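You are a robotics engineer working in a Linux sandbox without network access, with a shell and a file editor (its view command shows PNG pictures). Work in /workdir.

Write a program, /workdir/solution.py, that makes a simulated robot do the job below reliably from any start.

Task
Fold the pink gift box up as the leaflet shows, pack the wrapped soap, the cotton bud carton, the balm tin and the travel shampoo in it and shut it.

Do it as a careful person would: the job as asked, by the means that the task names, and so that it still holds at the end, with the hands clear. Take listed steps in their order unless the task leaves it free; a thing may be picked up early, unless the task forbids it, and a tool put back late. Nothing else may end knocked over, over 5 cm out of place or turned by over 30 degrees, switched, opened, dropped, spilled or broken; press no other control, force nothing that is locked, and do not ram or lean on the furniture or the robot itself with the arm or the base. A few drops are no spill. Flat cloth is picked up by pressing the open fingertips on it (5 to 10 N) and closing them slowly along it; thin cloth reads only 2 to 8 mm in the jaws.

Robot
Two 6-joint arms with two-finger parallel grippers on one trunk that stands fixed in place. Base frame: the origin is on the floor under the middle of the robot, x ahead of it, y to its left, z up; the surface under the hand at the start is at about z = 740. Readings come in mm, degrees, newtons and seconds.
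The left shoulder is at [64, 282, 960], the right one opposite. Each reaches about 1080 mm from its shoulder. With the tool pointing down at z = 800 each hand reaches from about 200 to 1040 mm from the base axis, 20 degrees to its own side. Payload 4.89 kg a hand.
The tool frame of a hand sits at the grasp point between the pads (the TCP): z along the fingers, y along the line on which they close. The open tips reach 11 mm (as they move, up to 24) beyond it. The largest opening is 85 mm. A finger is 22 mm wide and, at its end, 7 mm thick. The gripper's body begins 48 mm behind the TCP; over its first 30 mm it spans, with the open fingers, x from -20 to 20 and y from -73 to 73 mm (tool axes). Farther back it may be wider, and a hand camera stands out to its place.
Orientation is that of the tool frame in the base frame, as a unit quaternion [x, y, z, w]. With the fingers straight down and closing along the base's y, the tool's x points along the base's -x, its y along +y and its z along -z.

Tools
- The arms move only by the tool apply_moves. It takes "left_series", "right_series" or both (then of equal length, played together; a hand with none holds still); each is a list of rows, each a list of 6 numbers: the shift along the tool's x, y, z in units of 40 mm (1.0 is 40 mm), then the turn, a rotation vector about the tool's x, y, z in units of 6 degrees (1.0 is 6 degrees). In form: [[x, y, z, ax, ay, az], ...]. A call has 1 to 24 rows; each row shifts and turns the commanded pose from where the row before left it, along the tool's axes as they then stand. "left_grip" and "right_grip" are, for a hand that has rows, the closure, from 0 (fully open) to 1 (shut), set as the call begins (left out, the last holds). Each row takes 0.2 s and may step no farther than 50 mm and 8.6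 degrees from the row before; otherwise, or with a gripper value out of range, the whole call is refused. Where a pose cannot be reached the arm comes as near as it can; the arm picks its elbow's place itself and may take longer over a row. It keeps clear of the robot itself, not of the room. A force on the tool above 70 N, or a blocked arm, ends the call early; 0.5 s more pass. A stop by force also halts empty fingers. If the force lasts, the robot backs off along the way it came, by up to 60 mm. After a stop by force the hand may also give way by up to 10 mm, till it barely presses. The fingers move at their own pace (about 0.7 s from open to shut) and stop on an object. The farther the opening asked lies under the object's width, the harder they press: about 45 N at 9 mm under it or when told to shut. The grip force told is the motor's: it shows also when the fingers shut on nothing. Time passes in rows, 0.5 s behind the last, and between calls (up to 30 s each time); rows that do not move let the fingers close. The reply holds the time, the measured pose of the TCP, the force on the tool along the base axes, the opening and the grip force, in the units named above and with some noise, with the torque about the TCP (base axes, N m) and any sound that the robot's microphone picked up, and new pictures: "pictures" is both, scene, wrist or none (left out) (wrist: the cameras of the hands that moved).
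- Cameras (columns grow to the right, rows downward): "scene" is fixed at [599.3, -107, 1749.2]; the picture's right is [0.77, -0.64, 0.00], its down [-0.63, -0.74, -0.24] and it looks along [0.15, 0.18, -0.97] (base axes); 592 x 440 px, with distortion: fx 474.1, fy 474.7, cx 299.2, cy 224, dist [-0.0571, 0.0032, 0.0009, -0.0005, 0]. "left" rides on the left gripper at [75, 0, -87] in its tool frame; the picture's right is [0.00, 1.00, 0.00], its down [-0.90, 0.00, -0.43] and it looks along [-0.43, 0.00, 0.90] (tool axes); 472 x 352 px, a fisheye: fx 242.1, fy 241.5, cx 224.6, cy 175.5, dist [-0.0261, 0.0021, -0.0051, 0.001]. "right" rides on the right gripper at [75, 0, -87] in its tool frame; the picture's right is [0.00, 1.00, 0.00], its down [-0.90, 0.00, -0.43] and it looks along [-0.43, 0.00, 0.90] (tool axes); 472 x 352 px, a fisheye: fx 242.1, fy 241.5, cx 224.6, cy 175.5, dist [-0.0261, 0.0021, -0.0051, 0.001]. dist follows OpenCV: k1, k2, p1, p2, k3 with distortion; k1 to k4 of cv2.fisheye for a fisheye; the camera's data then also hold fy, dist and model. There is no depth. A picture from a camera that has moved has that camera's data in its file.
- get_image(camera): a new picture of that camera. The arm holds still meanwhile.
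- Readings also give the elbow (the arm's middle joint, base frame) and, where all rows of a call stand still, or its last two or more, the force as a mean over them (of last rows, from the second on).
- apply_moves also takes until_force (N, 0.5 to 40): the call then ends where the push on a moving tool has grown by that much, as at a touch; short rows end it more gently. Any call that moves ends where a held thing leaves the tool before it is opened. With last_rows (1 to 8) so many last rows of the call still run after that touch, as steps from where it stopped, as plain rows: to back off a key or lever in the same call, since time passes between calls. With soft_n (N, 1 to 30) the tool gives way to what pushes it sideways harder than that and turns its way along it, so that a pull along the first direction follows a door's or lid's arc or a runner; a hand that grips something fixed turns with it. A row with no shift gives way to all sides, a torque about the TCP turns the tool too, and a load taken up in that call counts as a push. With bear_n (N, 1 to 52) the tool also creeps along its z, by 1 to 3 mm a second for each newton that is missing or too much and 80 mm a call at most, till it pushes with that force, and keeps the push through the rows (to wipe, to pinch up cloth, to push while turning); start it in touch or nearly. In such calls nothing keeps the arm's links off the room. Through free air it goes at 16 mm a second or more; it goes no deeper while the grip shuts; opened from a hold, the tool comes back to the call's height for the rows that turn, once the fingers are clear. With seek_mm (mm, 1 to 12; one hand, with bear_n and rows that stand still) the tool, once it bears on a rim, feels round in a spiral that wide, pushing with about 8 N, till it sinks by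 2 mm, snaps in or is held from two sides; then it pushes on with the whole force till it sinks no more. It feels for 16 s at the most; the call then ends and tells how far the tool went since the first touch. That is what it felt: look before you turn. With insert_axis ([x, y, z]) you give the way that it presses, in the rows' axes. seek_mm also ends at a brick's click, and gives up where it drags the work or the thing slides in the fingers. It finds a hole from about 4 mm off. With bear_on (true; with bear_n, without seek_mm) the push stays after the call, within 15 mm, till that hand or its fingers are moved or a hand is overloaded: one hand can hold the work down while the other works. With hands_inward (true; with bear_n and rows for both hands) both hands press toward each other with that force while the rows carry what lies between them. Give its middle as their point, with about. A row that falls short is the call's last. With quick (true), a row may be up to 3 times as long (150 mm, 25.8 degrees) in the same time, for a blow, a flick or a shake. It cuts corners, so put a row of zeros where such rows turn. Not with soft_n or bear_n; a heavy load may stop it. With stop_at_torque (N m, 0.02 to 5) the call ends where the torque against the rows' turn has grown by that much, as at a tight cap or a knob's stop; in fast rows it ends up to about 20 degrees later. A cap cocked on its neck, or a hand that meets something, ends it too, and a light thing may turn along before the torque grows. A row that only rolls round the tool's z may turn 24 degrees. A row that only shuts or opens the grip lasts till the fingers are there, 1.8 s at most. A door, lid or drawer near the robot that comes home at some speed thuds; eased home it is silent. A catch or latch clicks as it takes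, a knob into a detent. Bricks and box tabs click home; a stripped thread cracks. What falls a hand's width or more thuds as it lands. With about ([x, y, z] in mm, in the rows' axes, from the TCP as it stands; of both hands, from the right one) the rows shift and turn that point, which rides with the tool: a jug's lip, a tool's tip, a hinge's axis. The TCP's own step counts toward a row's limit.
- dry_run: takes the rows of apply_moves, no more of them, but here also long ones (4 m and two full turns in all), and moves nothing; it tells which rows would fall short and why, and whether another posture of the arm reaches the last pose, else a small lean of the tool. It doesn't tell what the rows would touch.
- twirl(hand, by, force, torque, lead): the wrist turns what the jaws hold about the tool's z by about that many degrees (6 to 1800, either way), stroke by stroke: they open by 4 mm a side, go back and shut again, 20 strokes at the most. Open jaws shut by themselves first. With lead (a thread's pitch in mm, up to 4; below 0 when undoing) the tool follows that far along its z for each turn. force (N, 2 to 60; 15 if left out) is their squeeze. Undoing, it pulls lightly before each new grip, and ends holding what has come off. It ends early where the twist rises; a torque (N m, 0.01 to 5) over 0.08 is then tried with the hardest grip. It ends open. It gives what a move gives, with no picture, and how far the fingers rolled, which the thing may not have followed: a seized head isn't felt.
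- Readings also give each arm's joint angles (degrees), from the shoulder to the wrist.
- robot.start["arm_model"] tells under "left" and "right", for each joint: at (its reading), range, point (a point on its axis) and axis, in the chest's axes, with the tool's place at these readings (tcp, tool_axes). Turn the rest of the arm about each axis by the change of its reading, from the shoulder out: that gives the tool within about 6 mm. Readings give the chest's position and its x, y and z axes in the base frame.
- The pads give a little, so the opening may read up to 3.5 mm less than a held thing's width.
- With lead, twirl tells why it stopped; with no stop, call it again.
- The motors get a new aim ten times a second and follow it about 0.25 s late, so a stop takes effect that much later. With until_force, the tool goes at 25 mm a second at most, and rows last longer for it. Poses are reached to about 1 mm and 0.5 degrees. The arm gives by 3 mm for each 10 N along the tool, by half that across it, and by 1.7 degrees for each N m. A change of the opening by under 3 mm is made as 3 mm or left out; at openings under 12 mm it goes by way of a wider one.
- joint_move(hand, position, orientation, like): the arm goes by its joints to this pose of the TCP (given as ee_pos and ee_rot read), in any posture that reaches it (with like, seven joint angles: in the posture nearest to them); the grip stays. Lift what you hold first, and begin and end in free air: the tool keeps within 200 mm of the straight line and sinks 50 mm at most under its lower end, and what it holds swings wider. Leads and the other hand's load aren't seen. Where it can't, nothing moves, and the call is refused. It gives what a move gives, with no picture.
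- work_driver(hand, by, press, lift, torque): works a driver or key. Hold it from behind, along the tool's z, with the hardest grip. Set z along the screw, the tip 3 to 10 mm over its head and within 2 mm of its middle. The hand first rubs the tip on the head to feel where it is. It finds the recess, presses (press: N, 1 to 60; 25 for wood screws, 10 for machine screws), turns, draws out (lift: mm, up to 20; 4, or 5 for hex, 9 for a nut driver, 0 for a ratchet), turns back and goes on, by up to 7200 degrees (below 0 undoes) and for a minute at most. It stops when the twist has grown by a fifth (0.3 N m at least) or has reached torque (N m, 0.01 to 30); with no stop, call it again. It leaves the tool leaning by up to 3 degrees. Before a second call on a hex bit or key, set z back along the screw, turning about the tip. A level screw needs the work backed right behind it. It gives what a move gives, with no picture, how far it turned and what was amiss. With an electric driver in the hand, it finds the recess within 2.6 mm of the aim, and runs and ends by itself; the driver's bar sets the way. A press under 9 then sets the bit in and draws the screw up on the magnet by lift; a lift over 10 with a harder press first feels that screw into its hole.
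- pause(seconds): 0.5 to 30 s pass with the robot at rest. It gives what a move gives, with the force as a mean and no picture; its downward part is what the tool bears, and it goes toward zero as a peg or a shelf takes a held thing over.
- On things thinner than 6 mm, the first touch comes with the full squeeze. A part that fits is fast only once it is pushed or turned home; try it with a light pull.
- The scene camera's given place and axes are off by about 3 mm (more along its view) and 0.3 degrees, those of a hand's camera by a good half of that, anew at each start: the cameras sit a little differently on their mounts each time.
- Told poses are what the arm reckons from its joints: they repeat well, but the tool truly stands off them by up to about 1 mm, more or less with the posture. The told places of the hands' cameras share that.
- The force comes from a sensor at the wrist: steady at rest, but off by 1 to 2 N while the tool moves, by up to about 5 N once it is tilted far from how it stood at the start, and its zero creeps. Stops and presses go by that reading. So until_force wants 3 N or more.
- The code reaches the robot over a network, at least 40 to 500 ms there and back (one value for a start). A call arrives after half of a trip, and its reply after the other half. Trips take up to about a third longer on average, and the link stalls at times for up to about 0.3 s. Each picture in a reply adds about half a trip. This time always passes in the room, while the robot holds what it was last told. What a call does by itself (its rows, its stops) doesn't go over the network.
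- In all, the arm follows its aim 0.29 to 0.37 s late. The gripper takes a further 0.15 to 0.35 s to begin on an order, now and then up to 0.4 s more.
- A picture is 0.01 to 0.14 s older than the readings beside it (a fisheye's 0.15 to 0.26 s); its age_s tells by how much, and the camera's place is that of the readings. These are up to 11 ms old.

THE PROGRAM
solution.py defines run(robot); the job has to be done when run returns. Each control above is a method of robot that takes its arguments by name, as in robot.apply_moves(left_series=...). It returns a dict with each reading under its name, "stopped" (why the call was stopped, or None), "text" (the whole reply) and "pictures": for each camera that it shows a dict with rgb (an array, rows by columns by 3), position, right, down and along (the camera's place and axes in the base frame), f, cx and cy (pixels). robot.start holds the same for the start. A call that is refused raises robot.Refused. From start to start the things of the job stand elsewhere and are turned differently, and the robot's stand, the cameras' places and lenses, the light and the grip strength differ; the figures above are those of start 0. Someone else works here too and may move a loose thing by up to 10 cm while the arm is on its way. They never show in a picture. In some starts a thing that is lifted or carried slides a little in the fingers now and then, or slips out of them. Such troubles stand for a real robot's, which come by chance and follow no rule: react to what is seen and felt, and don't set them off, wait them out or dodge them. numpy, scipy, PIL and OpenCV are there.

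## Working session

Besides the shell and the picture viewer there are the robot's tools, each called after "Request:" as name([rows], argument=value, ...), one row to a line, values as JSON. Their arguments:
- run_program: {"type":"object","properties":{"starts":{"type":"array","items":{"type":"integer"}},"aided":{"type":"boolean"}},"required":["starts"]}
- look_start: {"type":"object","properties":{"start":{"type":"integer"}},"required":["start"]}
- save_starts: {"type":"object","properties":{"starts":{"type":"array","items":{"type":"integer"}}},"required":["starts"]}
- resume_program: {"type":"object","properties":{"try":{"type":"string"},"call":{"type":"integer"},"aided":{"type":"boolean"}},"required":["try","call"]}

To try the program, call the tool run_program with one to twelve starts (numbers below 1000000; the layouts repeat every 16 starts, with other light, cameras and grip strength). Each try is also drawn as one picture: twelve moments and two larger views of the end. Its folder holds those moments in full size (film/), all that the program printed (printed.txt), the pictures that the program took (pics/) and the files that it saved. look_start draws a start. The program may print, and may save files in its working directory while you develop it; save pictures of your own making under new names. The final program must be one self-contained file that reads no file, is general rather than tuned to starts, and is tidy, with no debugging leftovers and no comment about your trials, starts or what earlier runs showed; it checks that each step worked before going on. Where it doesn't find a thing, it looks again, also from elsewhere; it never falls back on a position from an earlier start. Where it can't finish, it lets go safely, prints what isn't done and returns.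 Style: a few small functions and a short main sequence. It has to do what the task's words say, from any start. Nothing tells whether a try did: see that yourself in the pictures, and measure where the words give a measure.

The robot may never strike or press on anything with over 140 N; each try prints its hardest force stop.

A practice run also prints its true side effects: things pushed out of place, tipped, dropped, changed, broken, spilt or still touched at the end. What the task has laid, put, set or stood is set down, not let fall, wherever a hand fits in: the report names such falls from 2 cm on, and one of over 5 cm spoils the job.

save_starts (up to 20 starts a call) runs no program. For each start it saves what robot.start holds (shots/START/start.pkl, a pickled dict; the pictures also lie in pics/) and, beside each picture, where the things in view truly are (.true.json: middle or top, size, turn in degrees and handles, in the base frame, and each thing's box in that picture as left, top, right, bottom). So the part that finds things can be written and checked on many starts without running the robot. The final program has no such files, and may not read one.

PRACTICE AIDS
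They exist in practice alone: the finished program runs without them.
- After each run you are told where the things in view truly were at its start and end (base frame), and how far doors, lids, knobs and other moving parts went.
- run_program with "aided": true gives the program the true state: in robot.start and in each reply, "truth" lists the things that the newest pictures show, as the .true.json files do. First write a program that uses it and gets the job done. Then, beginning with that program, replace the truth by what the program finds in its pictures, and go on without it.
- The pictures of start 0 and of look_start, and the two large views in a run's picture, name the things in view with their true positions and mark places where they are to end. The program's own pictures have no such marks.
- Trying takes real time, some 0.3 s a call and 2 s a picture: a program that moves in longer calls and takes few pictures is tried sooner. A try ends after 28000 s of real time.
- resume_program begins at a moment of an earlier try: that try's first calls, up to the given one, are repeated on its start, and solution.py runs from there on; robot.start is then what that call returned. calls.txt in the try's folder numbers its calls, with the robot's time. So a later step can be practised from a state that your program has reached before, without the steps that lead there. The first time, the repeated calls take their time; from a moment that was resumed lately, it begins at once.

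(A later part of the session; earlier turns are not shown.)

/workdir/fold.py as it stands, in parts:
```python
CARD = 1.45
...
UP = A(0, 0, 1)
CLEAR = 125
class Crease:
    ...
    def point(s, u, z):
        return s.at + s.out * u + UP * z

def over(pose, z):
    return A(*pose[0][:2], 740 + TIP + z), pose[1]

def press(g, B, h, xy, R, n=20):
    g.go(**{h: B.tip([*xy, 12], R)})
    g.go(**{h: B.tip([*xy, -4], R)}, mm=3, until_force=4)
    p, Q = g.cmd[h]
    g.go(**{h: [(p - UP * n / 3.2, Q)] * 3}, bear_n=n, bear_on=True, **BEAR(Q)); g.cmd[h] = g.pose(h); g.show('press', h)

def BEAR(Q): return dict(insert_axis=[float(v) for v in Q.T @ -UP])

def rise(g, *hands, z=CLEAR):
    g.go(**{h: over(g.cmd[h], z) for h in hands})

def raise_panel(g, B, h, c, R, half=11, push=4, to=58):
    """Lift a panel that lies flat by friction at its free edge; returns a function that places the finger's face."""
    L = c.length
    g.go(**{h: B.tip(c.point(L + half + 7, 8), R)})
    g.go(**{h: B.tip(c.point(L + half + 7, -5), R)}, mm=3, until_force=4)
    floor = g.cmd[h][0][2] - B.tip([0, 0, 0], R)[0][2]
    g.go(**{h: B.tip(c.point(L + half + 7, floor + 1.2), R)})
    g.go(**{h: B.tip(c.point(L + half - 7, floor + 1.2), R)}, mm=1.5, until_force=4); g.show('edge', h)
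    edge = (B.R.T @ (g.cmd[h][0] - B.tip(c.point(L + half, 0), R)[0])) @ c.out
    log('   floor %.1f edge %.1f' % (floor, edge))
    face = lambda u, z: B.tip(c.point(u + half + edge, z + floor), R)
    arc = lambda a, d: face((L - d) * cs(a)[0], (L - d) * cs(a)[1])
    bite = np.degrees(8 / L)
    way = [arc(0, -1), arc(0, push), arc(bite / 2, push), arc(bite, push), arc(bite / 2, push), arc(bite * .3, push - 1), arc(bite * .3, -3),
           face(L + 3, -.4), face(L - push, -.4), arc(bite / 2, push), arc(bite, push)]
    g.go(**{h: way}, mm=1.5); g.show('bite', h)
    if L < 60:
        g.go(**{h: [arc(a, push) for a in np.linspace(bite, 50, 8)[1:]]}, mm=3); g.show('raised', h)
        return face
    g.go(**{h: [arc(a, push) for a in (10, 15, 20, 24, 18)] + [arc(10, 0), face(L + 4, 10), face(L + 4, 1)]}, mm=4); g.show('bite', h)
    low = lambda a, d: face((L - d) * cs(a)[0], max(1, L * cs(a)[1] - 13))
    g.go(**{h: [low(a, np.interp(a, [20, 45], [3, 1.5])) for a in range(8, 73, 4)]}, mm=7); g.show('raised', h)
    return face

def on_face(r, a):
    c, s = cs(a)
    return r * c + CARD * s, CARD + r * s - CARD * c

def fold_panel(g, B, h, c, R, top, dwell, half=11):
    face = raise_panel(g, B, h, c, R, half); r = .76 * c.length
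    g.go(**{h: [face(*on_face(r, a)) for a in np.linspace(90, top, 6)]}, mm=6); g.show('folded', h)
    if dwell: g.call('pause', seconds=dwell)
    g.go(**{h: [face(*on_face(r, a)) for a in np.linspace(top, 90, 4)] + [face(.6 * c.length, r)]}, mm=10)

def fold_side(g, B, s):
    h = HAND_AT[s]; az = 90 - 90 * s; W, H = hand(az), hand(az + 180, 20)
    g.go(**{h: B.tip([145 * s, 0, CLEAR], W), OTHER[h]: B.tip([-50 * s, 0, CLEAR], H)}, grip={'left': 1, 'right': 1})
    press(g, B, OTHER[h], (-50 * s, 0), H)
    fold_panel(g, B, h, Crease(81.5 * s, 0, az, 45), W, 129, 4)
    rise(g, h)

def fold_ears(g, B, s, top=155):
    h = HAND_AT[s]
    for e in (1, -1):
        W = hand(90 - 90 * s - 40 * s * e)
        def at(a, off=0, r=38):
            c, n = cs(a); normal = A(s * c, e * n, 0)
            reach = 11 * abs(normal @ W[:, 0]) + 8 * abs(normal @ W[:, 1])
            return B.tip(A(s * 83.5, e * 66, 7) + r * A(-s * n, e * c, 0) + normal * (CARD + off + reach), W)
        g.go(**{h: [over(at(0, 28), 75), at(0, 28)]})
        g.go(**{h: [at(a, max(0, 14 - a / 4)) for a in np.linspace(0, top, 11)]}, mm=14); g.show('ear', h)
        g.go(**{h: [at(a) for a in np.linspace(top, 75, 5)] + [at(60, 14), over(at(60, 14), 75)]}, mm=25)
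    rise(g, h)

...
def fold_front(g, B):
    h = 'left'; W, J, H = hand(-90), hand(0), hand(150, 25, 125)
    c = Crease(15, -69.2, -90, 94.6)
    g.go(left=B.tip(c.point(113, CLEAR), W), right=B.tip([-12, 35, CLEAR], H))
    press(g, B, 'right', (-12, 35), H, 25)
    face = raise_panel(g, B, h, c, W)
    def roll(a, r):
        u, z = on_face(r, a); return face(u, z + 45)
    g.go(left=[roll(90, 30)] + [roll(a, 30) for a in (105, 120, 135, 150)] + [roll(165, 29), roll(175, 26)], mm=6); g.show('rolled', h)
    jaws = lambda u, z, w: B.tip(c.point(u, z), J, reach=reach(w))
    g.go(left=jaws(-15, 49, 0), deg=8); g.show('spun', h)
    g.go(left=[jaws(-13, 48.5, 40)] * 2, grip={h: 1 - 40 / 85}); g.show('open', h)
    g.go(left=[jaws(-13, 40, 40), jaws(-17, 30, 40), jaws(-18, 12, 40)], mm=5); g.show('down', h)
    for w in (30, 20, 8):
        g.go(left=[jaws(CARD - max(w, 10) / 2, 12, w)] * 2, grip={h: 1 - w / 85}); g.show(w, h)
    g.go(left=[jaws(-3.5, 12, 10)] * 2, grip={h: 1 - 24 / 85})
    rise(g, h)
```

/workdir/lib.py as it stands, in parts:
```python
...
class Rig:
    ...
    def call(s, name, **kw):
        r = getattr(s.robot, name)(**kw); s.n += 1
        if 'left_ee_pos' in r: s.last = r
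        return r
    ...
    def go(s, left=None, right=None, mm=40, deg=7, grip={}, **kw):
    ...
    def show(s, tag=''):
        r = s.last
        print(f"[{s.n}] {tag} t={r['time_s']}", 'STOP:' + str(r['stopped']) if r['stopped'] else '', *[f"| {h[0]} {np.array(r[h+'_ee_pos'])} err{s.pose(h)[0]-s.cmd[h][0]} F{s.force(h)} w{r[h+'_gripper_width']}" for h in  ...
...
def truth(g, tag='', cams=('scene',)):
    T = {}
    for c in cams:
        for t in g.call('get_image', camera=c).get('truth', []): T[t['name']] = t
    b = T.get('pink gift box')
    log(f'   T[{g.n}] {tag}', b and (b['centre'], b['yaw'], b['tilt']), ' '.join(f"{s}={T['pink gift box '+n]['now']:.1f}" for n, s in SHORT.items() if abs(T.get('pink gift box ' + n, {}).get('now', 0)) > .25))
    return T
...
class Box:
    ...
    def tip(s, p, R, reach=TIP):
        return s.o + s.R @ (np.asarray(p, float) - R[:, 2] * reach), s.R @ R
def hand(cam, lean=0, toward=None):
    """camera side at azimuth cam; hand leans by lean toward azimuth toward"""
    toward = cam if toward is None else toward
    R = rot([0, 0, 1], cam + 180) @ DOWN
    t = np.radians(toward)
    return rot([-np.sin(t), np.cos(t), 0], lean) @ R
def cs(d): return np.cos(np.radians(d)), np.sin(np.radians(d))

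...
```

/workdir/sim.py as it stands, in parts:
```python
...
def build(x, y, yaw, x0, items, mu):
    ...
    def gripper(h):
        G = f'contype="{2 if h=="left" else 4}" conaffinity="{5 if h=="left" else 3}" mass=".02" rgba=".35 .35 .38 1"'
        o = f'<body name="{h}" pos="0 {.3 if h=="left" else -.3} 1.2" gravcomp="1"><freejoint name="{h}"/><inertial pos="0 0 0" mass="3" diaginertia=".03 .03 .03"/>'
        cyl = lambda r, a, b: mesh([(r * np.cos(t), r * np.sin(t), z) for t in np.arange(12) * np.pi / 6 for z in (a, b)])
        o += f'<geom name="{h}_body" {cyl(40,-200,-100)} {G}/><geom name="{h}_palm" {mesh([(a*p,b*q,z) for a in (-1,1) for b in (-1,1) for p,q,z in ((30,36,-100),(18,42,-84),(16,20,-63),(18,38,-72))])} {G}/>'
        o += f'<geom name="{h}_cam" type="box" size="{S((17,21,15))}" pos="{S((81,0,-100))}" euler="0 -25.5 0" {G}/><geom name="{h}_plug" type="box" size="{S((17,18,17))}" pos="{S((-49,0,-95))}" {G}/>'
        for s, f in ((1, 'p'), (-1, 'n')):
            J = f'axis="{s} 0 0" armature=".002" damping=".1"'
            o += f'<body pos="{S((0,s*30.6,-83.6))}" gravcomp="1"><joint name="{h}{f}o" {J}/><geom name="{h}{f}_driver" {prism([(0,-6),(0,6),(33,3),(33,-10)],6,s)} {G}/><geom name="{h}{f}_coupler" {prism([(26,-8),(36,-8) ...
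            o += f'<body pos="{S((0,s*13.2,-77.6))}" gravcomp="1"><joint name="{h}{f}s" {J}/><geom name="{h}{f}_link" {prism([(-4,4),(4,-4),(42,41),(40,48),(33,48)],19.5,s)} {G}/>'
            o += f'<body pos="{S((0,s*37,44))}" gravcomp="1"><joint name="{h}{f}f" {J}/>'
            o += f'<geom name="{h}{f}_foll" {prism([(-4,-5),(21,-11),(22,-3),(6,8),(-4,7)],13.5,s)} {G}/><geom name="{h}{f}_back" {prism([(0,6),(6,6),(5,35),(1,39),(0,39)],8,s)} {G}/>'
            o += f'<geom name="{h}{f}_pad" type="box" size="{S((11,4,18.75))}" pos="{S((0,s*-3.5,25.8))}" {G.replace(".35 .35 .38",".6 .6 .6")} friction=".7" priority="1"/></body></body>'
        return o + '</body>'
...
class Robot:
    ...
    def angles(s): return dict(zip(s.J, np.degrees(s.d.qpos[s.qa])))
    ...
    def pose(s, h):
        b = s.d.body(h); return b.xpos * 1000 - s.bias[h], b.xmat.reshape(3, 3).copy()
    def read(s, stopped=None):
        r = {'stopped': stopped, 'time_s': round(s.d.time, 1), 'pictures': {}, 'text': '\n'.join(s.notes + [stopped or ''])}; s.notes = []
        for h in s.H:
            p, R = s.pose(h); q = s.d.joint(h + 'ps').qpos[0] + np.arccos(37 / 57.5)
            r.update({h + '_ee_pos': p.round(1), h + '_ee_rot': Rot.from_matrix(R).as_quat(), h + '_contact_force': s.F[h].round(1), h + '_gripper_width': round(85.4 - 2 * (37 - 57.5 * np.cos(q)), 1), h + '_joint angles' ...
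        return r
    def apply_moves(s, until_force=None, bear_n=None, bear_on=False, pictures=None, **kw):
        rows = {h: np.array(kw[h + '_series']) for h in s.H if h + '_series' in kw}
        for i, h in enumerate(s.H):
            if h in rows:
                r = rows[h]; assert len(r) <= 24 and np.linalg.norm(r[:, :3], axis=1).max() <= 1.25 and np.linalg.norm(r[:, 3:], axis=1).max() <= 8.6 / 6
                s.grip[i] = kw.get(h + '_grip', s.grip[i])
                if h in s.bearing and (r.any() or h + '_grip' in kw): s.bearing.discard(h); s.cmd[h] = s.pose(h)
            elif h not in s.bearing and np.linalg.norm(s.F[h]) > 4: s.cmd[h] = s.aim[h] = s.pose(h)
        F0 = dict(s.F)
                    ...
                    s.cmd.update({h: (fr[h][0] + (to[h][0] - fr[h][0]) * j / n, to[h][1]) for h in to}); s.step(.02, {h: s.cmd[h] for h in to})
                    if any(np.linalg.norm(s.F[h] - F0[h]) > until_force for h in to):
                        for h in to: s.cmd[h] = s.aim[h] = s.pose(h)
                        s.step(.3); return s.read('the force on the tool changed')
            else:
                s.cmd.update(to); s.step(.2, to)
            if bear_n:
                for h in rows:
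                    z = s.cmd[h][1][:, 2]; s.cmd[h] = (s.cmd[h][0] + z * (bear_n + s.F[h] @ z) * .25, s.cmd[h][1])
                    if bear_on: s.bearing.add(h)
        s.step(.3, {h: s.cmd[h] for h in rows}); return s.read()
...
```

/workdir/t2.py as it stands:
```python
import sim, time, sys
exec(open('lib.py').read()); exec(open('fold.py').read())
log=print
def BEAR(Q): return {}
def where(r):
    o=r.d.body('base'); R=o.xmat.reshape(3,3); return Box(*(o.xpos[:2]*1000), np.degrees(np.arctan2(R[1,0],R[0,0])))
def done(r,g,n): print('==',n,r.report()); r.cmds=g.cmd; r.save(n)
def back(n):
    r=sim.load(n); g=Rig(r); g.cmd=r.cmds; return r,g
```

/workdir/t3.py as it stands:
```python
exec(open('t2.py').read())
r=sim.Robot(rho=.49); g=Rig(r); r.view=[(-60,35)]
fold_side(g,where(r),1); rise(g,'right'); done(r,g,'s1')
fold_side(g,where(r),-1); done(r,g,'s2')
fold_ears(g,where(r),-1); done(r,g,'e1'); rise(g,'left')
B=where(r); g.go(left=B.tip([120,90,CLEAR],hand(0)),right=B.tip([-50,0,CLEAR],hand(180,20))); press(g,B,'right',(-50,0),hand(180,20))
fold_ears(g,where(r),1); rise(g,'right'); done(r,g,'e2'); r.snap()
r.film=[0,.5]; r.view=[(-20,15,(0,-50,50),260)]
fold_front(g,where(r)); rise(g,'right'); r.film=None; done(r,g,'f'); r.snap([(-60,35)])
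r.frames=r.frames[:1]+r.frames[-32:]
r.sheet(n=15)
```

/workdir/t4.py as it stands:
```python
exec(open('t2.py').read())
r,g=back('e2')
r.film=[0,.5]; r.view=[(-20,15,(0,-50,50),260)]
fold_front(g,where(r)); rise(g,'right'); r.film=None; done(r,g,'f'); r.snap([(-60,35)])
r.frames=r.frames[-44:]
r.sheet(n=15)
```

Request:
run_program(starts=[1], aided=true)

```text
start 1: the program ran to its end; ended at 31 s after 21 calls; force stops 0; side effects: gift box is still touched; gift box right side is still touched; picture: runs/010_start1/film.png
truly, at the start (base frame, mm): pink gift box middle [762.0, 54.0, 741.0], turned 109.0 degrees; wrapped soap middle [646.0, 351.0, 749.0], turned -95.0 degrees; pink gift box inside top [760.0, 53.0, 743.0], turned 109.0 degrees; cotton bud carton middle [816.0, 398.0, 749.0], turned -90.0 degrees; balm tin middle [781.0, -297.0, 749.0], turned 160.0 degrees; travel shampoo middle [872.0, -137.0, 749.0], turned -43.0 degrees; pink gift box left lid wing middle [620.0, -93.0, 741.0], turned to 0.0 degrees (shut 90.0, open 0.0); pink gift box lid flap middle [515.0, -29.0, 741.0], turned to 0.0 degrees (shut 90.0, open 0.0); pink gift box lid middle [593.0, -3.0, 741.0], turned to 0.0 degrees (shut 90.0, open 0.0); pink gift box left back ear middle [709.0, -74.0, 741.0], turned to 0.0 degrees (shut 90.0, open 0.0); pink gift box right side middle [728.0, 153.0, 741.0], turned to 0.0 degrees (shut 90.0, open 0.0); pink gift box right back ear middle [642.0, 123.0, 741.0], turned to 0.0 degrees (shut 90.0, open 0.0); pink gift box back wall middle [675.0, 25.0, 741.0], turned to -0.0 degrees (shut 90.0, open 0.0); pink gift box right front ear middle [818.0, 183.0, 741.0], turned to -0.0 degrees (shut 90.0, open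 0.0); pink gift box right lid wing middle [560.0, 85.0, 741.0], turned to 0.0 degrees (shut 90.0, open 0.0); pink gift box left side middle [795.0, -45.0, 741.0], turned to 0.0 degrees (shut 90.0, open 0.0)
truly, at the end (base frame, mm): pink gift box middle [657.0, 2.0, 741.0], turned 92.0 degrees; pink gift box inside top [655.0, 2.0, 743.0], turned 92.0 degrees; cotton bud carton middle [816.0, 398.0, 749.0], turned -90.0 degrees; travel shampoo middle [872.0, -137.0, 749.0], turned -43.0 degrees; pink gift box right side middle [653.0, 106.0, 745.0], turned to 8.5 degrees (shut 90.0, open 0.0); pink gift box left side middle [661.0, -102.0, 741.0], turned to 0.0 degrees (shut 90.0, open 0.0); pink gift box right back ear middle [562.0, 102.0, 745.0], turned to 0.0 degrees (shut 90.0, open 0.0); pink gift box right front ear middle [747.0, 109.0, 745.0], turned to 0.0 degrees (shut 90.0, open 0.0); pink gift box left back ear middle [570.0, -106.0, 742.0], turned to 0.0 degrees (shut 90.0, open 0.0); pink gift box left front ear middle [756.0, -98.0, 742.0], turned to 0.1 degrees (shut 90.0, open 0.0); pink gift box back wall middle [565.0, -2.0, 741.0], turned to 0.0 degrees (shut 90.0, open 0.0); pink gift box front wall middle [749.0, 6.0, 742.0], turned to 0.0 degrees (shut 90.0, open 0.0); pink gift box wall top middle [775.0, 7.0, 742.0], turned to -0.0 degrees (shut 90.0, open 0.0); pink gift box inner wall middle [800.0, 8.0, 742.0], turned to -0.0 degrees (shut 90.0, open 0.0); pink gift box left lid wing middle [480.0, -99.0, 742.0], turned to 0.0 degrees (shut 90.0, open 0.0); pink gift box right lid wing middle [472.0, 88.0, 742.0], turned to 0.0 degrees (shut 90.0, open 0.0)
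truly, parts that move: pink gift box left lid wing turns from 90 (shut) to 0 (open) degrees: 0 at the start, 0 to 0 on the way, 0 at the end; pink gift box lid flap turns from 90 (shut) to 0 (open) degrees: 0 at the start, 0 to 0 on the way, 0 at the end; pink gift box lid turns from 90 (shut) to 0 (open) degrees: 0 at the start, 0 to 0 on the way, 0 at the end; pink gift box left back ear turns from 90 (shut) to 0 (open) degrees: 0 at the start, 0 to 0 on the way, 0 at the end; pink gift box right side turns from 90 (shut) to 0 (open) degrees: 0 at the start, 0 to 8.5 on the way, 8.5 at the end; pink gift box right back ear turns from 90 (shut) to 0 (open) degrees: 0 at the start, 0 to 0 on the way, 0 at the end; pink gift box back wall turns from 90 (shut) to 0 (open) degrees: -0 at the start, -0 to -0 on the way, 0 at the end; pink gift box right front ear turns from 90 (shut) to 0 (open) degrees: -0 at the start, -0 to -0 on the way, 0 at the end
```

```bash
cd /workdir && cat $(ls -d runs/*|tail -1)/log.txt
```

```text
[3] press | l e[ 0.9 -0.2  2.3] F[-0.9  0.7  5.3] | r e[-0.3  0.6  3.5] F[-1.6 -1.1  7.5]
[4] dragged | l e[1.2 0.6 2.3] F[1.9 0.4 5.9] | r e[2.1 1.  3.3] F[3.4 1.3 6.8]
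   T[6] box ([656.0, 3.0, 742.0], 92.0, 0) 
[10] press | r e[0. 0. 0.] F[-6.1 -2.6 21.4]
[11] held | l e[-0.2  0.4 -0.4] F[ 0.  -0.8 -0.1] | r e[0.1 0.  0. ] F[-5.  -2.3 19.1]
2]
right_contact_force: [-5.0, -2.3, 19.1]
right_mean force: [-5.23, -2.18, 19.64]
right_still pressing with: 20
right_torque: [0.08, 0.04, 0.0]
right_gripper_width: 0.0
right_grasp_force: 28.9
right_joint angles: [13.6, 41.9, 0.0, 95.2, 141.4, 70.5, -77.8]
right_elbow: [334.1, -347.2, 1275.8]
chest position: [-0.5, 0.1, 959.9]
chest axes: [[1.0, 0.0, 0.0005], [0.0, 1.0, 0.0], [-0.0005, 0.0, 1.0]]
-0.09999999999995524
[15] edge | l e[0. 0. 0.] F[-0.3  0.6 -0.1] | r e[0.3 0.  0. ] F[-4.6 -2.  19.3] TOUCH
137.78014451503122
[16] bite | l e[0.2 1.8 0.4] F[-0.7  6.   1.9] | r e[ 0.3 -0.1  0. ] F[-3.9 -2.3 18.9]
[17] bear | l e[0.4 1.2 0.4] F[0.8 8.5 2.3] | r e[ 0.9 -0.8 -0.1] F[-3.1 -4.2 19. ]
24, 18.96]
right_still pressing with: 20
right_torque: [0.03, 0.04, 0.02]
right_gripper_width: 0.0
right_grasp_force: 28.4
right_joint angles: [13.5, 41.9, 0.0, 95.2, 141.5, 70.6, -77.8]
right_elbow: [334.1, -347.2, 1275.8]
left joints allow a turn about the tool's z of: [100.0, -250.0]
chest position: [-0.5, 0.2, 959.9]
chest axes: [[1.0, 0.0, 0.0005], [0.0, 1.0, -0.0001], [-0.0005, 0.0001, 1.0]]
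[18] 5 | l e[ 0.1  0.8 -1.1] F[ 0.   8.2 -1.2] | r e[ 1.  -1.1 -0.1] F[-3.3 -4.8 19.1]
   T[19] 5 ([657.0, 2.0, 741.0], 92.0, 0) R=3.2
[20] 10 | l e[ 0.3  0.5 -0.4] F[ 1.1  6.2 -1.6] | r e[ 0.9 -1.5  0. ] F[-3.  -5.4 18.6]
   T[21] 10 ([657.0, 2.0, 741.0], 92.0, 0) R=8.5
```

```bash
cd /workdir
python3 - <<'E'
s=open('fold.py').read()
a=s.index("def raise_panel"); b=s.index("def on_face")
s=s[:a]+'''def raise_panel(g, B, h, c, R, bites, to, half=11):
    """Lift a panel that lies flat by friction at its free edge; returns a function that places the finger's face."""
    L = c.length
    g.go(**{h: B.tip(c.point(L + half + 7, 8), R)})
    g.go(**{h: B.tip(c.point(L + half + 7, -5), R)}, mm=3, until_force=4)
    floor = g.cmd[h][0][2] - B.tip([0, 0, 0], R)[0][2]
    face = lambda u, z: B.tip(c.point(u + half, z + floor), R)
    rest = 0
    for lift, push in bites:
        g.go(**{h: face(L + 5, 1.2)})
        g.go(**{h: face(L - 12, 1.2)}, mm=1.5, until_force=3.5)
        u0 = (B.R.T @ (g.cmd[h][0] - face(0, 0)[0])) @ c.out
        arc = lambda z, d: face(u0 - d + np.sqrt(L * L - (rest + z) ** 2) - np.sqrt(L * L - rest * rest), z)
        zs = np.linspace(0, lift, 6)[1:]
        g.go(**{h: [arc(-.4, -1), arc(-.4, push)] + [arc(z, push) for z in zs]}, mm=3); g.show(f'bite u{u0 - L:.1f}', h)
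        if DEV: truth(g, '', (h,))
        if lift == bites[-1][0]: break
        g.go(**{h: [arc(z, push) for z in zs[-2:0:-1]] + [arc(zs[0], -4)]}, mm=4)
        rest = max(1, .5 * (lift + rest) - .08 * L)
    a0 = np.degrees(np.arcsin((rest + lift) / L))
    g.go(**{h: [arc(L * cs(a)[1] - rest, push * cs(a)[0] / cs(a0)[0]) for a in np.linspace(a0, to, 7)[1:]]}, mm=8); g.show('raised', h)
    if DEV: truth(g, '', (h,))
    return face
DEV = False

'''+s[b:]
s=s.replace("face = raise_panel(g, B, h, c, R, half);","face = raise_panel(g, B, h, c, R, ((8, 4), (17, 4), (12, 3.5)), 55);")
s=s.replace("face = raise_panel(g, B, h, c, W)","face = raise_panel(g, B, h, c, W, ((14, 3.5), (24, 3), (34, 3), (20, 2.5)), 70)")
s=s.replace("    g.go(**{h: [(p - UP * n / 3.2, Q)] * 3}","    g.go(**{h: [(p - UP * n / 4, Q)] * 4}")
s=s.replace("g.show('rolled', h)","g.show('rolled', h); DEV and truth(g, '', (h,))").replace("g.show('open', h)","g.show('open', h); DEV and truth(g, '', (h,))").replace("g.show('down', h)","g.show('down', h); DEV and truth(g, '', (h,))")
open('fold.py','w').write(s)
s=open('sim.py').read()
s=s.replace("bear_on=False, pictures=None,","bear_on=False, pictures=None, insert_axis=(0, 0, 1),").replace("z = s.cmd[h][1][:, 2]; s.cmd[h]","z = s.cmd[h][1] @ insert_axis; s.cmd[h]").replace("(bear_n + s.F[h] @ z) * .25","(bear_n + s.F[h] @ z) * .2")
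open('sim.py','w').write(s)
s=open('t2.py').read().replace("def BEAR(Q): return {}\n","")
open('t2.py','w').write(s)
E
time python3 t3.py | grep -v -e ear -e press
cat > e.py <<'E'
def seen(g, cams=('scene',)):
    b = truth(g, 'box', cams).get('pink gift box'); return Box(*b['centre'][:2], b['yaw'])
def run(robot):
    global DEV
    DEV = True
    g = Rig(robot); B = Box(656, 3, 92); ALL = ('scene', 'left', 'right')
    fold_side(g, B, 1); rise(g, 'right'); B = seen(g)
    DEV = False
    fold_side(g, B, -1); B = seen(g)
    fold_ears(g, B, -1); rise(g, 'left'); B = seen(g, ALL)
    g.go(left=B.tip([120, 90, CLEAR], hand(0)), right=B.tip([-50, 0, CLEAR], hand(180, 20))); press(g, B, 'right', (-50, 0), hand(180, 20))
    fold_ears(g, B, 1); rise(g, 'right'); B = seen(g, ALL)
    DEV = True
    fold_front(g, B); rise(g, 'right'); B = seen(g, ALL)
E
cat lib.py fold.py e.py > solution.py; cat runs/010_start1/calls.txt | head -8 | cut -c1-150
```

```text
[9] bite u-0.5 | l e[ 0.   2.8 -0.6] F[-0.1 11.3 -1.7] 
[13] bite u-1.6 | l e[ 0.   4.3 -0.5] F[-0.1 17.5 -1.2] 
[17] bite u-2.4 | l e[ 0.1  4.4 -0.6] F[-0.2 17.6 -1.4] 
[18] raised | l e[0.  3.3 3.6] F[-0.1 13.7  9.6] 
[19] folded | l e[0.  0.5 1.8] F[-0.1  2.3  5. ] 
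== s1 t=31 box [599.6  -2.1 741.6] yaw 90.3 tilt 0 R=68/123
      r_pad>base:6 l_pad>table:1 l_pad>R:9 {'x': 151, 'z': 81, 'q6': 71, 'gap': 84}
[32] bite u-0.7 | r e[ 0.1 -2.9 -0.8] F[  0.  -11.7  -1.9] 
[36] bite u-1.7 | r e[ 0.1 -4.4 -0.4] F[  0.4 -18.   -1.1] 
[40] bite u-2.4 | r e[ 0.1 -4.4 -0.7] F[  0.4 -17.9  -1.4] 
[41] raised | r e[ 0.  -2.3  2.3] F[  0.1 -10.1   7.1] 
[42] folded | r e[ 0.  -0.5  1.9] F[-0.1 -2.2  5.2] 
== s2 t=58 box [599.5  -0.1 741.4] yaw 90.0 tilt 0 R=67/123 L=67/123
      l_pad>base:7 r_pad>table:3 r_pad>L:10 {'x': 177, 'z': 79, 'q6': 71, 'gap': 84}
== e1 t=74 box [599.3  -1.  741.5] yaw 89.8 tilt 0 R=67/123 L=60/123 Lbe=84/152 Lfe=84/152
      l_pad>base:6 r_back>Lbe:2 r_foll>Lbe:3 r_pad>Lbe:2 r_link>Lbe:0 r_back>Lfe:3 r_foll>Lfe:2 r_pad>Lfe:1 r_link>Lfe:1 {'x': 144, 'z': 80, 'q6': 71, 'gap': 43}
== e2 t=97 box [598.9  -1.9 741.6] yaw 90.0 tilt 0 R=59/123 L=60/123 Rbe=86/155 Lbe=84/152 Rfe=86/155 Lfe=84/152
      r_pad>base:7 l_back>Rbe:9 l_foll>Rbe:3 l_pad>Rbe:2 l_link>Rbe:0 l_back>Rfe:3 l_foll>Rfe:3 l_pad>Rfe:2 {'x': 122, 'z': 81, 'q6': 71, 'gap': 46}
[74] bite u-0.8 | l e[2.2 0.1 0. ] F[9.3 0.3 0.1] 
[78] bite u-1.8 | l e[-0.  -0.1  0. ] F[0. 0. 0.] 
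[82] bite u-3.1 | l e[-0.   0.1  0. ] F[0. 0. 0.] 
[86] bite u-4.3 | l e[-0. -0.  0.] F[0. 0. 0.] 
[87] raised | l e[ 0. -0.  0.] F[0. 0. 0.] 
[88] rolled | l e[ 0.  -0.  -0.1] F[0. 0. 0.] 
[89] spun | l e[ 0. -0.  0.] F[0. 0. 0.] 
[90] open | l e[ 0.  -0.  -0.1] F[0. 0. 0.] w40.2 
[91] down | l e[-0.1 -0.  -0.1] F[0. 0. 0.] w40.2 
[92] 30 | l e[-0. -0.  0.] F[0. 0. 0.] w30.1 
[93] 20 | l e[-0. -0. -0.] F[0. 0. 0.] w20.1 
[94] 8 | l e[-0. -0. -0.] F[0. 0. 0.] w8.0 
== f t=145 box [593.6  -2.9 741.6] yaw 90.2 tilt 0 R=59/123 L=60/123 Rbe=85/155 Lbe=83/152 Rfe=85/155 Lfe=83/152 front=0/10 top=-0/6 inner=-0/5
      r_pad>base:40 l_pad>table:4 l_pad>inner:7 {'x': 159, 'z': 76, 'q6': 71, 'gap': 35}
1 3.9 s apply_moves
2 5.3 s apply_moves
3 6.6 s apply_moves
4 10.5 s apply_moves
5 12.1 s apply_moves
6 12.1 s get_image
7 13.5 s apply_moves
8 14.8 s apply_moves
real	0m17.516s
user	0m17.433s
sys	0m0.167s
```

Request:
resume_program(try="010_start1", call=5, aided=true)

```text
start 1: the program ran to its end; ended at 217 s after 120 calls; force stops 0; side effects: none; picture: runs/011_start1/film.png
truly, at the start (base frame, mm): pink gift box middle [762.0, 54.0, 741.0], turned 109.0 degrees; wrapped soap middle [646.0, 351.0, 749.0], turned -95.0 degrees; pink gift box inside top [760.0, 53.0, 743.0], turned 109.0 degrees; cotton bud carton middle [816.0, 398.0, 749.0], turned -90.0 degrees; balm tin middle [781.0, -297.0, 749.0], turned 160.0 degrees; travel shampoo middle [872.0, -137.0, 749.0], turned -43.0 degrees; pink gift box left lid wing middle [620.0, -93.0, 741.0], turned to 0.0 degrees (shut 90.0, open 0.0); pink gift box lid flap middle [515.0, -29.0, 741.0], turned to 0.0 degrees (shut 90.0, open 0.0); pink gift box lid middle [593.0, -3.0, 741.0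], turned to 0.0 degrees (shut 90.0, open 0.0); pink gift box left back ear middle [709.0, -74.0, 741.0], turned to 0.0 degrees (shut 90.0, open 0.0); pink gift box right side middle [728.0, 153.0, 741.0], turned to 0.0 degrees (shut 90.0, open 0.0); pink gift box right back ear middle [642.0, 123.0, 741.0], turned to 0.0 degrees (shut 90.0, open 0.0); pink gift box back wall middle [675.0, 25.0, 741.0], turned to -0.0 degrees (shut 90.0, open 0.0); pink gift box right front ear middle [818.0, 183.0, 741.0], turned to -0.0 degrees (shut 90.0, open 0.0); pink gift box right lid wing middle [560.0, 85.0, 741.0], turned to 0.0 degrees (shut 90.0, open 0.0); pink gift box left side middle [795.0, -45.0, 741.0], turned to 0.0 degrees (shut 90.0, open 0.0)
truly, at the end (base frame, mm): pink gift box middle [667.0, 4.0, 742.0], turned 89.0 degrees; wrapped soap middle [646.0, 351.0, 749.0], turned -95.0 degrees; pink gift box inside top [665.0, 4.0, 743.0], turned 89.0 degrees; cotton bud carton middle [816.0, 398.0, 749.0], turned -90.0 degrees; balm tin middle [781.0, -297.0, 749.0], turned 160.0 degrees; travel shampoo middle [872.0, -137.0, 749.0], turned -43.0 degrees; pink gift box inner wall middle [745.0, 3.0, 813.0], turned to 1.4 degrees (shut 90.0, open 0.0); pink gift box wall top middle [748.0, 2.0, 788.0], turned to 22.7 degrees (shut 90.0, open 0.0); pink gift box left back ear middle [592.0, -69.0, 774.0], turned to 71.8 degrees (shut 90.0, open 0.0); pink gift box front wall middle [742.0, 3.0, 763.0], turned to 73.0 degrees (shut 90.0, open 0.0); pink gift box left front ear middle [730.0, -68.0, 776.0], turned to 92.6 degrees (shut 90.0, open 0.0); pink gift box back wall middle [575.0, 5.0, 742.0], turned to 0.0 degrees (shut 90.0, open 0.0); pink gift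 box left side middle [665.0, -90.0, 760.0], turned to 55.6 degrees (shut 90.0, open 0.0); pink gift box right front ear middle [763.0, 106.0, 742.0], turned to 0.0 degrees (shut 90.0, open 0.0); pink gift box right side middle [668.0, 108.0, 742.0], turned to 0.0 degrees (shut 90.0, open 0.0); pink gift box right back ear middle [577.0, 109.0, 742.0], turned to 0.0 degrees (shut 90.0, open 0.0)
truly, parts that move: pink gift box left lid wing turns from 90 (shut) to 0 (open) degrees: 0 at the start, 0 to 0 on the way, 0 at the end; pink gift box lid flap turns from 90 (shut) to 0 (open) degrees: 0 at the start, 0 to 0 on the way, 0 at the end; pink gift box lid turns from 90 (shut) to 0 (open) degrees: 0 at the start, -0.1 to 0.1 on the way, -0 at the end; pink gift box left back ear turns from 90 (shut) to 0 (open) degrees: 0 at the start, 0 to 152.7 on the way, 71.8 at the end; pink gift box right side turns from 90 (shut) to 0 (open) degrees: 0 at the start, 0 to 9.1 on the way, 0 at the end; pink gift box right back ear turns from 90 (shut) to 0 (open) degrees: 0 at the start, 0 to 0 on the way, 0 at the end; pink gift box back wall turns from 90 (shut) to 0 (open) degrees: -0 at the start, -0 to 0.1 on the way, 0 at the end; pink gift box right front ear turns from 90 (shut) to 0 (open) degrees: -0 at the start, -0 to -0 on the way, 0 at the end
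```

```bash
cd /workdir && cat $(ls -d runs/*|tail -1)/log.txt
```

```text
[4] press | r e[0. 0. 0.] F[-5.6 -2.2 19.5]
[9] bite u0.3 | l e[ 0.2  2.8 -0.9] F[ 1.1  7.2 -1.9]
   T[10]  ([657.0, 2.0, 741.0], 92.0, 0) R=9.1
[14] bite u-1.0 | l e[-0.   0.1  0.8] F[0.2 0.  0. ]
   T[15]  ([658.0, 2.0, 741.0], 92.0, 0) 
[19] bite u-1.4 | l e[0.1 0.3 0.2] F[ 0.4 -0.1  0.1]
   T[20]  ([658.0, 2.0, 741.0], 92.0, 0) 
[21] raised | l e[0.  0.  0.2] F[-0.1  0.3 -0.1]
   T[22]  ([658.0, 2.0, 741.0], 92.0, 0) 
[23] folded | l e[ 0.2  0.1 -0.2] F[-0.2 -0.5  0.5]
   T[28] box ([658.0, 2.0, 742.0], 92.0, 0) 
[32] press | l e[0. 0. 0.] F[-4.6  0.5 19.4]
[37] bite u-0.4 | r e[ 1.1 -3.1 -1.4] F[ 1.  -8.6 -1.3]
[41] bite u-1.2 | r e[ 0.  -3.6 -0.7] F[  1.4 -10.7  -1.1]
[45] bite u-2.3 | r e[ 0.5 -4.2 -0.9] F[  1.1 -11.   -0.7]
[46] raised | r e[ 0.6 -1.9  1.4] F[-0.7 -7.4  3.7]
[47] folded | r e[ 0.4 -0.5  1.5] F[-0.5 -1.9  3.6]
   T[51] box ([659.0, 3.0, 741.0], 92.0, 0) L=71.3
[53] ear | r e[-0.1 -0.  -0.4] F[-0.6  0.   0.3]
[56] ear | r e[-0.1  0.1 -0.4] F[ 0.6  0.5 -0.1]
   T[62] box ([660.0, 3.0, 742.0], 92.0, 0) Lbe=71.8 Lfe=70.7 L=57.0
[66] press | r e[0. 0. 0.] F[-4.8 -2.1 19.8]
[68] ear | l e[-0.9 -2.8 -4.5] F[-7.7 -4.5 14.6]
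[71] ear | l e[ 3.9 -1.2 -4.3] F[ 6.2 -4.  10.8]
   T[77] box ([667.0, 3.0, 742.0], 88.0, 0) Lbe=71.8 Lfe=70.7 L=57.1
[81] press | r e[0. 0. 0.] F[-4. -4. 24.]
[86] bite u-0.0 | l e[2.7 0.  0.3] F[ 7.9 -0.3 -0.2]
   T[87]  ([667.0, 4.0, 741.0], 89.0, 0) Lbe=71.8 Lfe=70.7 L=57.1 front=5.2 top=3.9 inner=3.3
[91] bite u-0.3 | l e[1.8 0.7 0. ] F[ 5.4 -1.   0.4]
   T[92]  ([667.0, 4.0, 741.0], 89.0, 0) Lbe=71.8 Lfe=70.7 L=57.1 front=10.2 top=7.5 inner=6.6
[96] bite u-0.4 | l e[ 2.1 -0.2  1.4] F[ 5.  -1.2  0.9]
   T[97]  ([667.0, 4.0, 741.0], 89.0, 0) Lbe=71.8 Lfe=70.7 L=57.1 front=14.2 top=10.9 inner=9.6
[101] bite u-0.5 | l e[3.1 0.3 2. ] F[ 9.5 -0.5  1.5]
   T[102]  ([667.0, 4.0, 741.0], 89.0, 0) Lbe=71.8 Lfe=70.7 L=57.1 front=6.8 top=8.7 inner=7.9
[103] raised | l e[ 0.1 -0.8  1.1] F[ 3.2 -1.3  1.8]
   T[104]  ([667.0, 4.0, 741.0], 89.0, 0) Lbe=71.8 Lfe=70.7 L=57.1 front=41.5 top=40.1 inner=13.0
[105] rolled | l e[ 0.4 -0.4  3.5] F[-0.1 -0.1  8.7]
   T[106]  ([667.0, 4.0, 741.0], 89.0, 0) Lbe=71.8 Lfe=139.3 L=62.3 front=107.0 top=36.3 inner=6.2
[107] spun | l e[ 0.1  0.4 -0.2] F[1.7 0.9 2.7]
[108] open | l e[ 0.7 -0.  -0.1] F[ 2.3 -0.3  2.3] w40.3
   T[109]  ([667.0, 4.0, 741.0], 89.0, 0) Lbe=71.8 Lfe=154.0 L=53.6 front=116.0 top=27.6 inner=3.6
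[110] down | l e[-0.9 -0.2  3.4] F[-3.7 -0.7 10.2] w45.1
   T[111]  ([667.0, 4.0, 741.0], 89.0, 0) Lbe=71.8 Lfe=157.4 L=47.2 front=121.3 top=47.8 inner=8.8
[112] 30 | l e[ 0.3 -0.1  4. ] F[0.5 0.4 8.8] w33.2
[113] 20 | l e[1.5 0.  2.3] F[ 2.5 -0.3  5.7] w22.1
[114] 8 | l e[ 1.3 -0.1  0.8] F[ 3.  -1.   4.6] w8.8
   T[120] box ([667.0, 4.0, 742.0], 89.0, 0) Lbe=71.8 Lfe=92.6 L=55.6 front=73.0 top=22.7 inner=1.4
```

```bash
cd /workdir
python3 - <<'E'
s=open('sim.py').read()
s=s.replace('armature=".002" damping=".1"','armature=".02" damping=".3"').replace('friction=".7" priority','friction=".65" priority')
open('sim.py','w').write(s)
s=open('fold.py').read()
a=s.index("def press"); b=s.index("def fold_side")
s=s[:a]+'''def press(g, B, h, xy, R, n=32):
    g.go(**{h: B.tip([*xy, 10], R)})
    g.go(**{h: B.tip([*xy, -4], R)}, mm=3, until_force=4)
    p, Q = g.cmd[h]
    g.go(**{h: [(p - UP * n / 3.5, Q)] * 4}, mm=5, bear_n=n, bear_on=True, insert_axis=list(Q.T @ -UP)); g.show('press', h)

def rise(g, *hands, z=CLEAR):
    g.go(**{h: over(g.cmd[h], z) for h in hands})
    for h in hands:
        if np.linalg.norm(g.pose(h)[0] - g.cmd[h][0]) > 1.8: g.cmd[h] = g.pose(h)

def T(g, h):
    if DEV: truth(g, '', (h,))
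DEV = False

def catch_edge(g, B, h, c, R, lift, push):
    """Prise a flat panel up by friction at its free edge and take it again lower down. Returns the finger's placer."""
    L = c.length
    g.go(**{h: B.tip(c.point(L + 18, 8), R)})
    g.go(**{h: B.tip(c.point(L + 18, -5), R)}, mm=3, until_force=4)
    floor = g.cmd[h][0][2] - B.tip([0, 0, 0], R)[0][2]
    g.go(**{h: B.tip(c.point(L + 18, floor + 1.2), R)})
    g.go(**{h: B.tip(c.point(L, floor + 1.2), R)}, mm=1.5, until_force=3.5)
    edge = (B.R.T @ (g.cmd[h][0] - B.tip(c.point(L, 0), R)[0])) @ c.out
    face = lambda u, z: B.tip(c.point(u + edge, z + floor), R)
    arc = lambda z, d: face(np.sqrt(L * L - z * z) - d, z)
    zs = np.linspace(0, lift, 6)[1:]
    g.go(**{h: [face(L + 3, 0), face(L + 2, -1), face(L - push, -1), face(L - push, -1)] + [arc(z, push) for z in zs]}, mm=3); g.show(f'bite u{edge - 11:.1f}', h); T(g, h)
    g.go(**{h: [arc(z, push / 2) for z in zs[-2:0:-1]] + [face(L + 4, zs[1]), face(L + 4, 0)]}, mm=5); T(g, h)
    return face

def on_face(r, a):
    c, s = cs(a)
    return r * c + CARD * s, CARD + r * s - CARD * c

def fold_panel(g, B, h, c, R, top, dwell):
    L = c.length; r = .76 * L
    face = catch_edge(g, B, h, c, R, .34 * L, 5.5)
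    g.go(**{h: [face((L - 3.5) * cs(a)[0], max(0, L * cs(a)[1] - .13 * L)) for a in np.linspace(7, 62, 10)]}, mm=5); g.show('raised', h); T(g, h)
    g.go(**{h: [face(*on_face(r, a)) for a in np.linspace(90, top, 6)]}, mm=6); g.show('folded', h); T(g, h)
    if dwell: g.call('pause', seconds=dwell)
    g.go(**{h: [face(*on_face(r, a)) for a in np.linspace(top, 90, 4)] + [face(.6 * L, r)]}, mm=10)

'''+s[b:]
s=s.replace("W, 129, 4)","W, 133, 8)").replace("def fold_ears(g, B, s, top=155):","def fold_ears(g, B, s, top=115, ends=(1, -1)):").replace("for e in (1, -1):","for e in ends:")
s=s.replace("[at(a) for a in np.linspace(top, 75, 5)] + [at(60, 14), over(at(60, 14), 75)]","[at(a) for a in np.linspace(top, 60, 5)] + [at(35, 14), over(at(35, 14), 75)]")
a=s.index("    press(g, B, 'right', (-12, 35)"); b=s.index("    jaws = lambda")
s=s[:a]+'''    press(g, B, 'right', (-12, 35), H)
    face = catch_edge(g, B, h, c, W, 30, 3.5)
    g.go(left=[face(u, z) for u, z in ((92, 0), (91, 10), (88.5, 20), (84, 31), (78, 41), (70, 50), (60, 57), (47, 61), (33, 62))], mm=6); g.show('raised', h); T(g, h)
    g.go(left=[face(u, z) for u, z in ((20, 64), (5, 66), (-10, 65), (-22, 61))], mm=6); g.show('upright', h); T(g, h)
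    g.go(left=[face(u, z) for u, z in ((-28, 55), (-29, 49))], mm=4); g.show('rolled', h); T(g, h)
'''+s[b:]
s=s.replace("DEV and truth(g, '', (h,))","T(g, h)").replace("jaws(-15, 49, 0)","jaws(-18, 48.5, 0)")
open('fold.py','w').write(s)
s=open('t2.py').read()
s+='''
def truth(g,tag='',cams=()): print('      T',' '.join(f'{n}={a:.0f}' for n,a in g.robot.angles().items() if abs(a)>.5))
'''
open('t2.py','w').write(s)
E
cat > t3.py <<'E'
exec(open('t2.py').read())
r=sim.Robot(rho=.53); g=Rig(r); r.view=[(-60,35)]; DEV=True
fold_side(g,where(r),1); rise(g,'right'); done(r,g,'s1'); DEV=False
fold_side(g,where(r),-1); done(r,g,'s2'); r.rho=np.array([.53 if n in 'RL' else .43 for n in r.J])
fold_ears(g,where(r),-1); done(r,g,'e1'); rise(g,'left')
B=where(r); g.go(left=B.tip([120,90,CLEAR],hand(0)),right=B.tip([-50,0,CLEAR],hand(180,20))); press(g,B,'right',(-50,0),hand(180,20))
fold_ears(g,where(r),1); rise(g,'right'); done(r,g,'e2')
E
sed -i "s/^r,g=back('e2')/r,g=back('e2'); DEV=True/" t4.py; python3 t3.py | grep -v -e ear -e press; python3 t4.py
```

```text
[9] bite u-0.9 | l e[0.  4.  0.2] F[-0.1 16.9  0.9] 
      T R=20
      T R=7
[11] raised | l e[0.  1.3 1.2] F[-0.1  5.6  3.6] 
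      T R=62
[12] folded | l e[0.  1.  3.4] F[0.1 3.8 9.4] 
      T R=126 Rbe=-3 Rfe=-2
== s1 t=25 box [599.5  -1.9 741.5] yaw 90.1 tilt 0 R=74/127
      r_pad>base:12 l_pad>table:2 l_pad>R:9 {'x': 151, 'z': 76, 'q6': 71, 'gap': 82}
[25] bite u-1.0 | r e[-0.  -3.9  0.1] F[  0.1 -10.4  -2. ] 
[27] raised | r e[-0.  -1.4  1.2] F[ 0.1 -3.2 -2.1] 
[28] folded | r e[-0.1 -1.   3.5] F[-0.1 -3.6  9.6] 
== s2 t=46 box [599.4   0.1 741.4] yaw 89.9 tilt 0 R=74/127 L=74/127
      l_pad>base:13 r_pad>table:3 r_pad>L:9 {'x': 177, 'z': 76, 'q6': 71, 'gap': 82}
== e1 t=61 box [599.2  -0.6 741.4] yaw 89.7 tilt 0 R=74/127 L=65/127 Lbe=46/114 Lfe=41/114
      l_pad>base:13 r_back>Lbe:8 r_foll>Lbe:17 r_pad>Lbe:2 r_back>Lfe:6 r_foll>Lfe:22 r_pad>Lfe:1 {'x': 144, 'z': 77, 'q6': 71, 'gap': 42}
== e2 t=83 box [598.5  -2.5 741.5] yaw 89.7 tilt 0 R=75/127 L=65/127 Rbe=49/115 Lbe=46/114 Rfe=57/116 Lfe=41/114
      r_pad>base:23 l_back>Rbe:5 l_foll>Rbe:30 l_link>Rbe:4 l_pad>Rbe:2 l_back>Rfe:6 l_foll>Rfe:7 l_pad>Rfe:1 {'x': 122, 'z': 72, 'q6': 71, 'gap': 43}
[4] press | r e[-0.5 -0.3  8.8] F[ 2.8  2.2 31.2] 
[9] bite u-1.0 | l e[-0.   0.1  0. ] F[0. 0. 0.] 
      T R=74 L=65 Rbe=49 Lbe=46 Rfe=57 Lfe=42
      T R=74 L=65 Rbe=49 Lbe=46 Rfe=57 Lfe=42
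[11] raised | l e[-0.  0.  0.] F[0. 0. 0.] 
      T R=74 L=65 Rbe=49 Lbe=46 Rfe=57 Lfe=43
[12] upright | l e[-0.   0.1  0. ] F[0. 0. 0.] 
      T R=74 L=65 Rbe=49 Lbe=46 Rfe=57 Lfe=43
[13] rolled | l e[-0.  0.  0.] F[0. 0. 0.] 
      T R=74 L=65 Rbe=49 Lbe=46 Rfe=57 Lfe=43
[14] spun | l e[-0.   0.1  0. ] F[0. 0. 0.] 
[15] open | l e[-0.   0.1  0. ] F[0. 0. 0.] w40.2 
      T R=74 L=65 Rbe=49 Lbe=46 Rfe=57 Lfe=43
[16] down | l e[-0.   0.1  0. ] F[0. 0. 0.] w40.2 
      T R=74 L=65 Rbe=49 Lbe=46 Rfe=57 Lfe=43
[17] 30 | l e[-0.1  0.1  0. ] F[0. 0. 0.] w30.1 
[18] 20 | l e[-0.1 -0.   0.1] F[0. 0. 0.] w20.1 
[19] 8 | l e[-0.1  0.   0.1] F[0. 0. 0.] w8.0 
== f t=120 box [595.6  -3.5 741.5] yaw 89.7 tilt 0 R=74/127 L=65/127 Rbe=49/115 Lbe=46/114 Rfe=56/116 Lfe=43/114 front=0/9 top=-0/6 inner=-0/5
      r_pad>base:41 l_pad>table:3 l_pad>inner:6 {'x': 153, 'z': 73, 'q6': 71, 'gap': 34}
```

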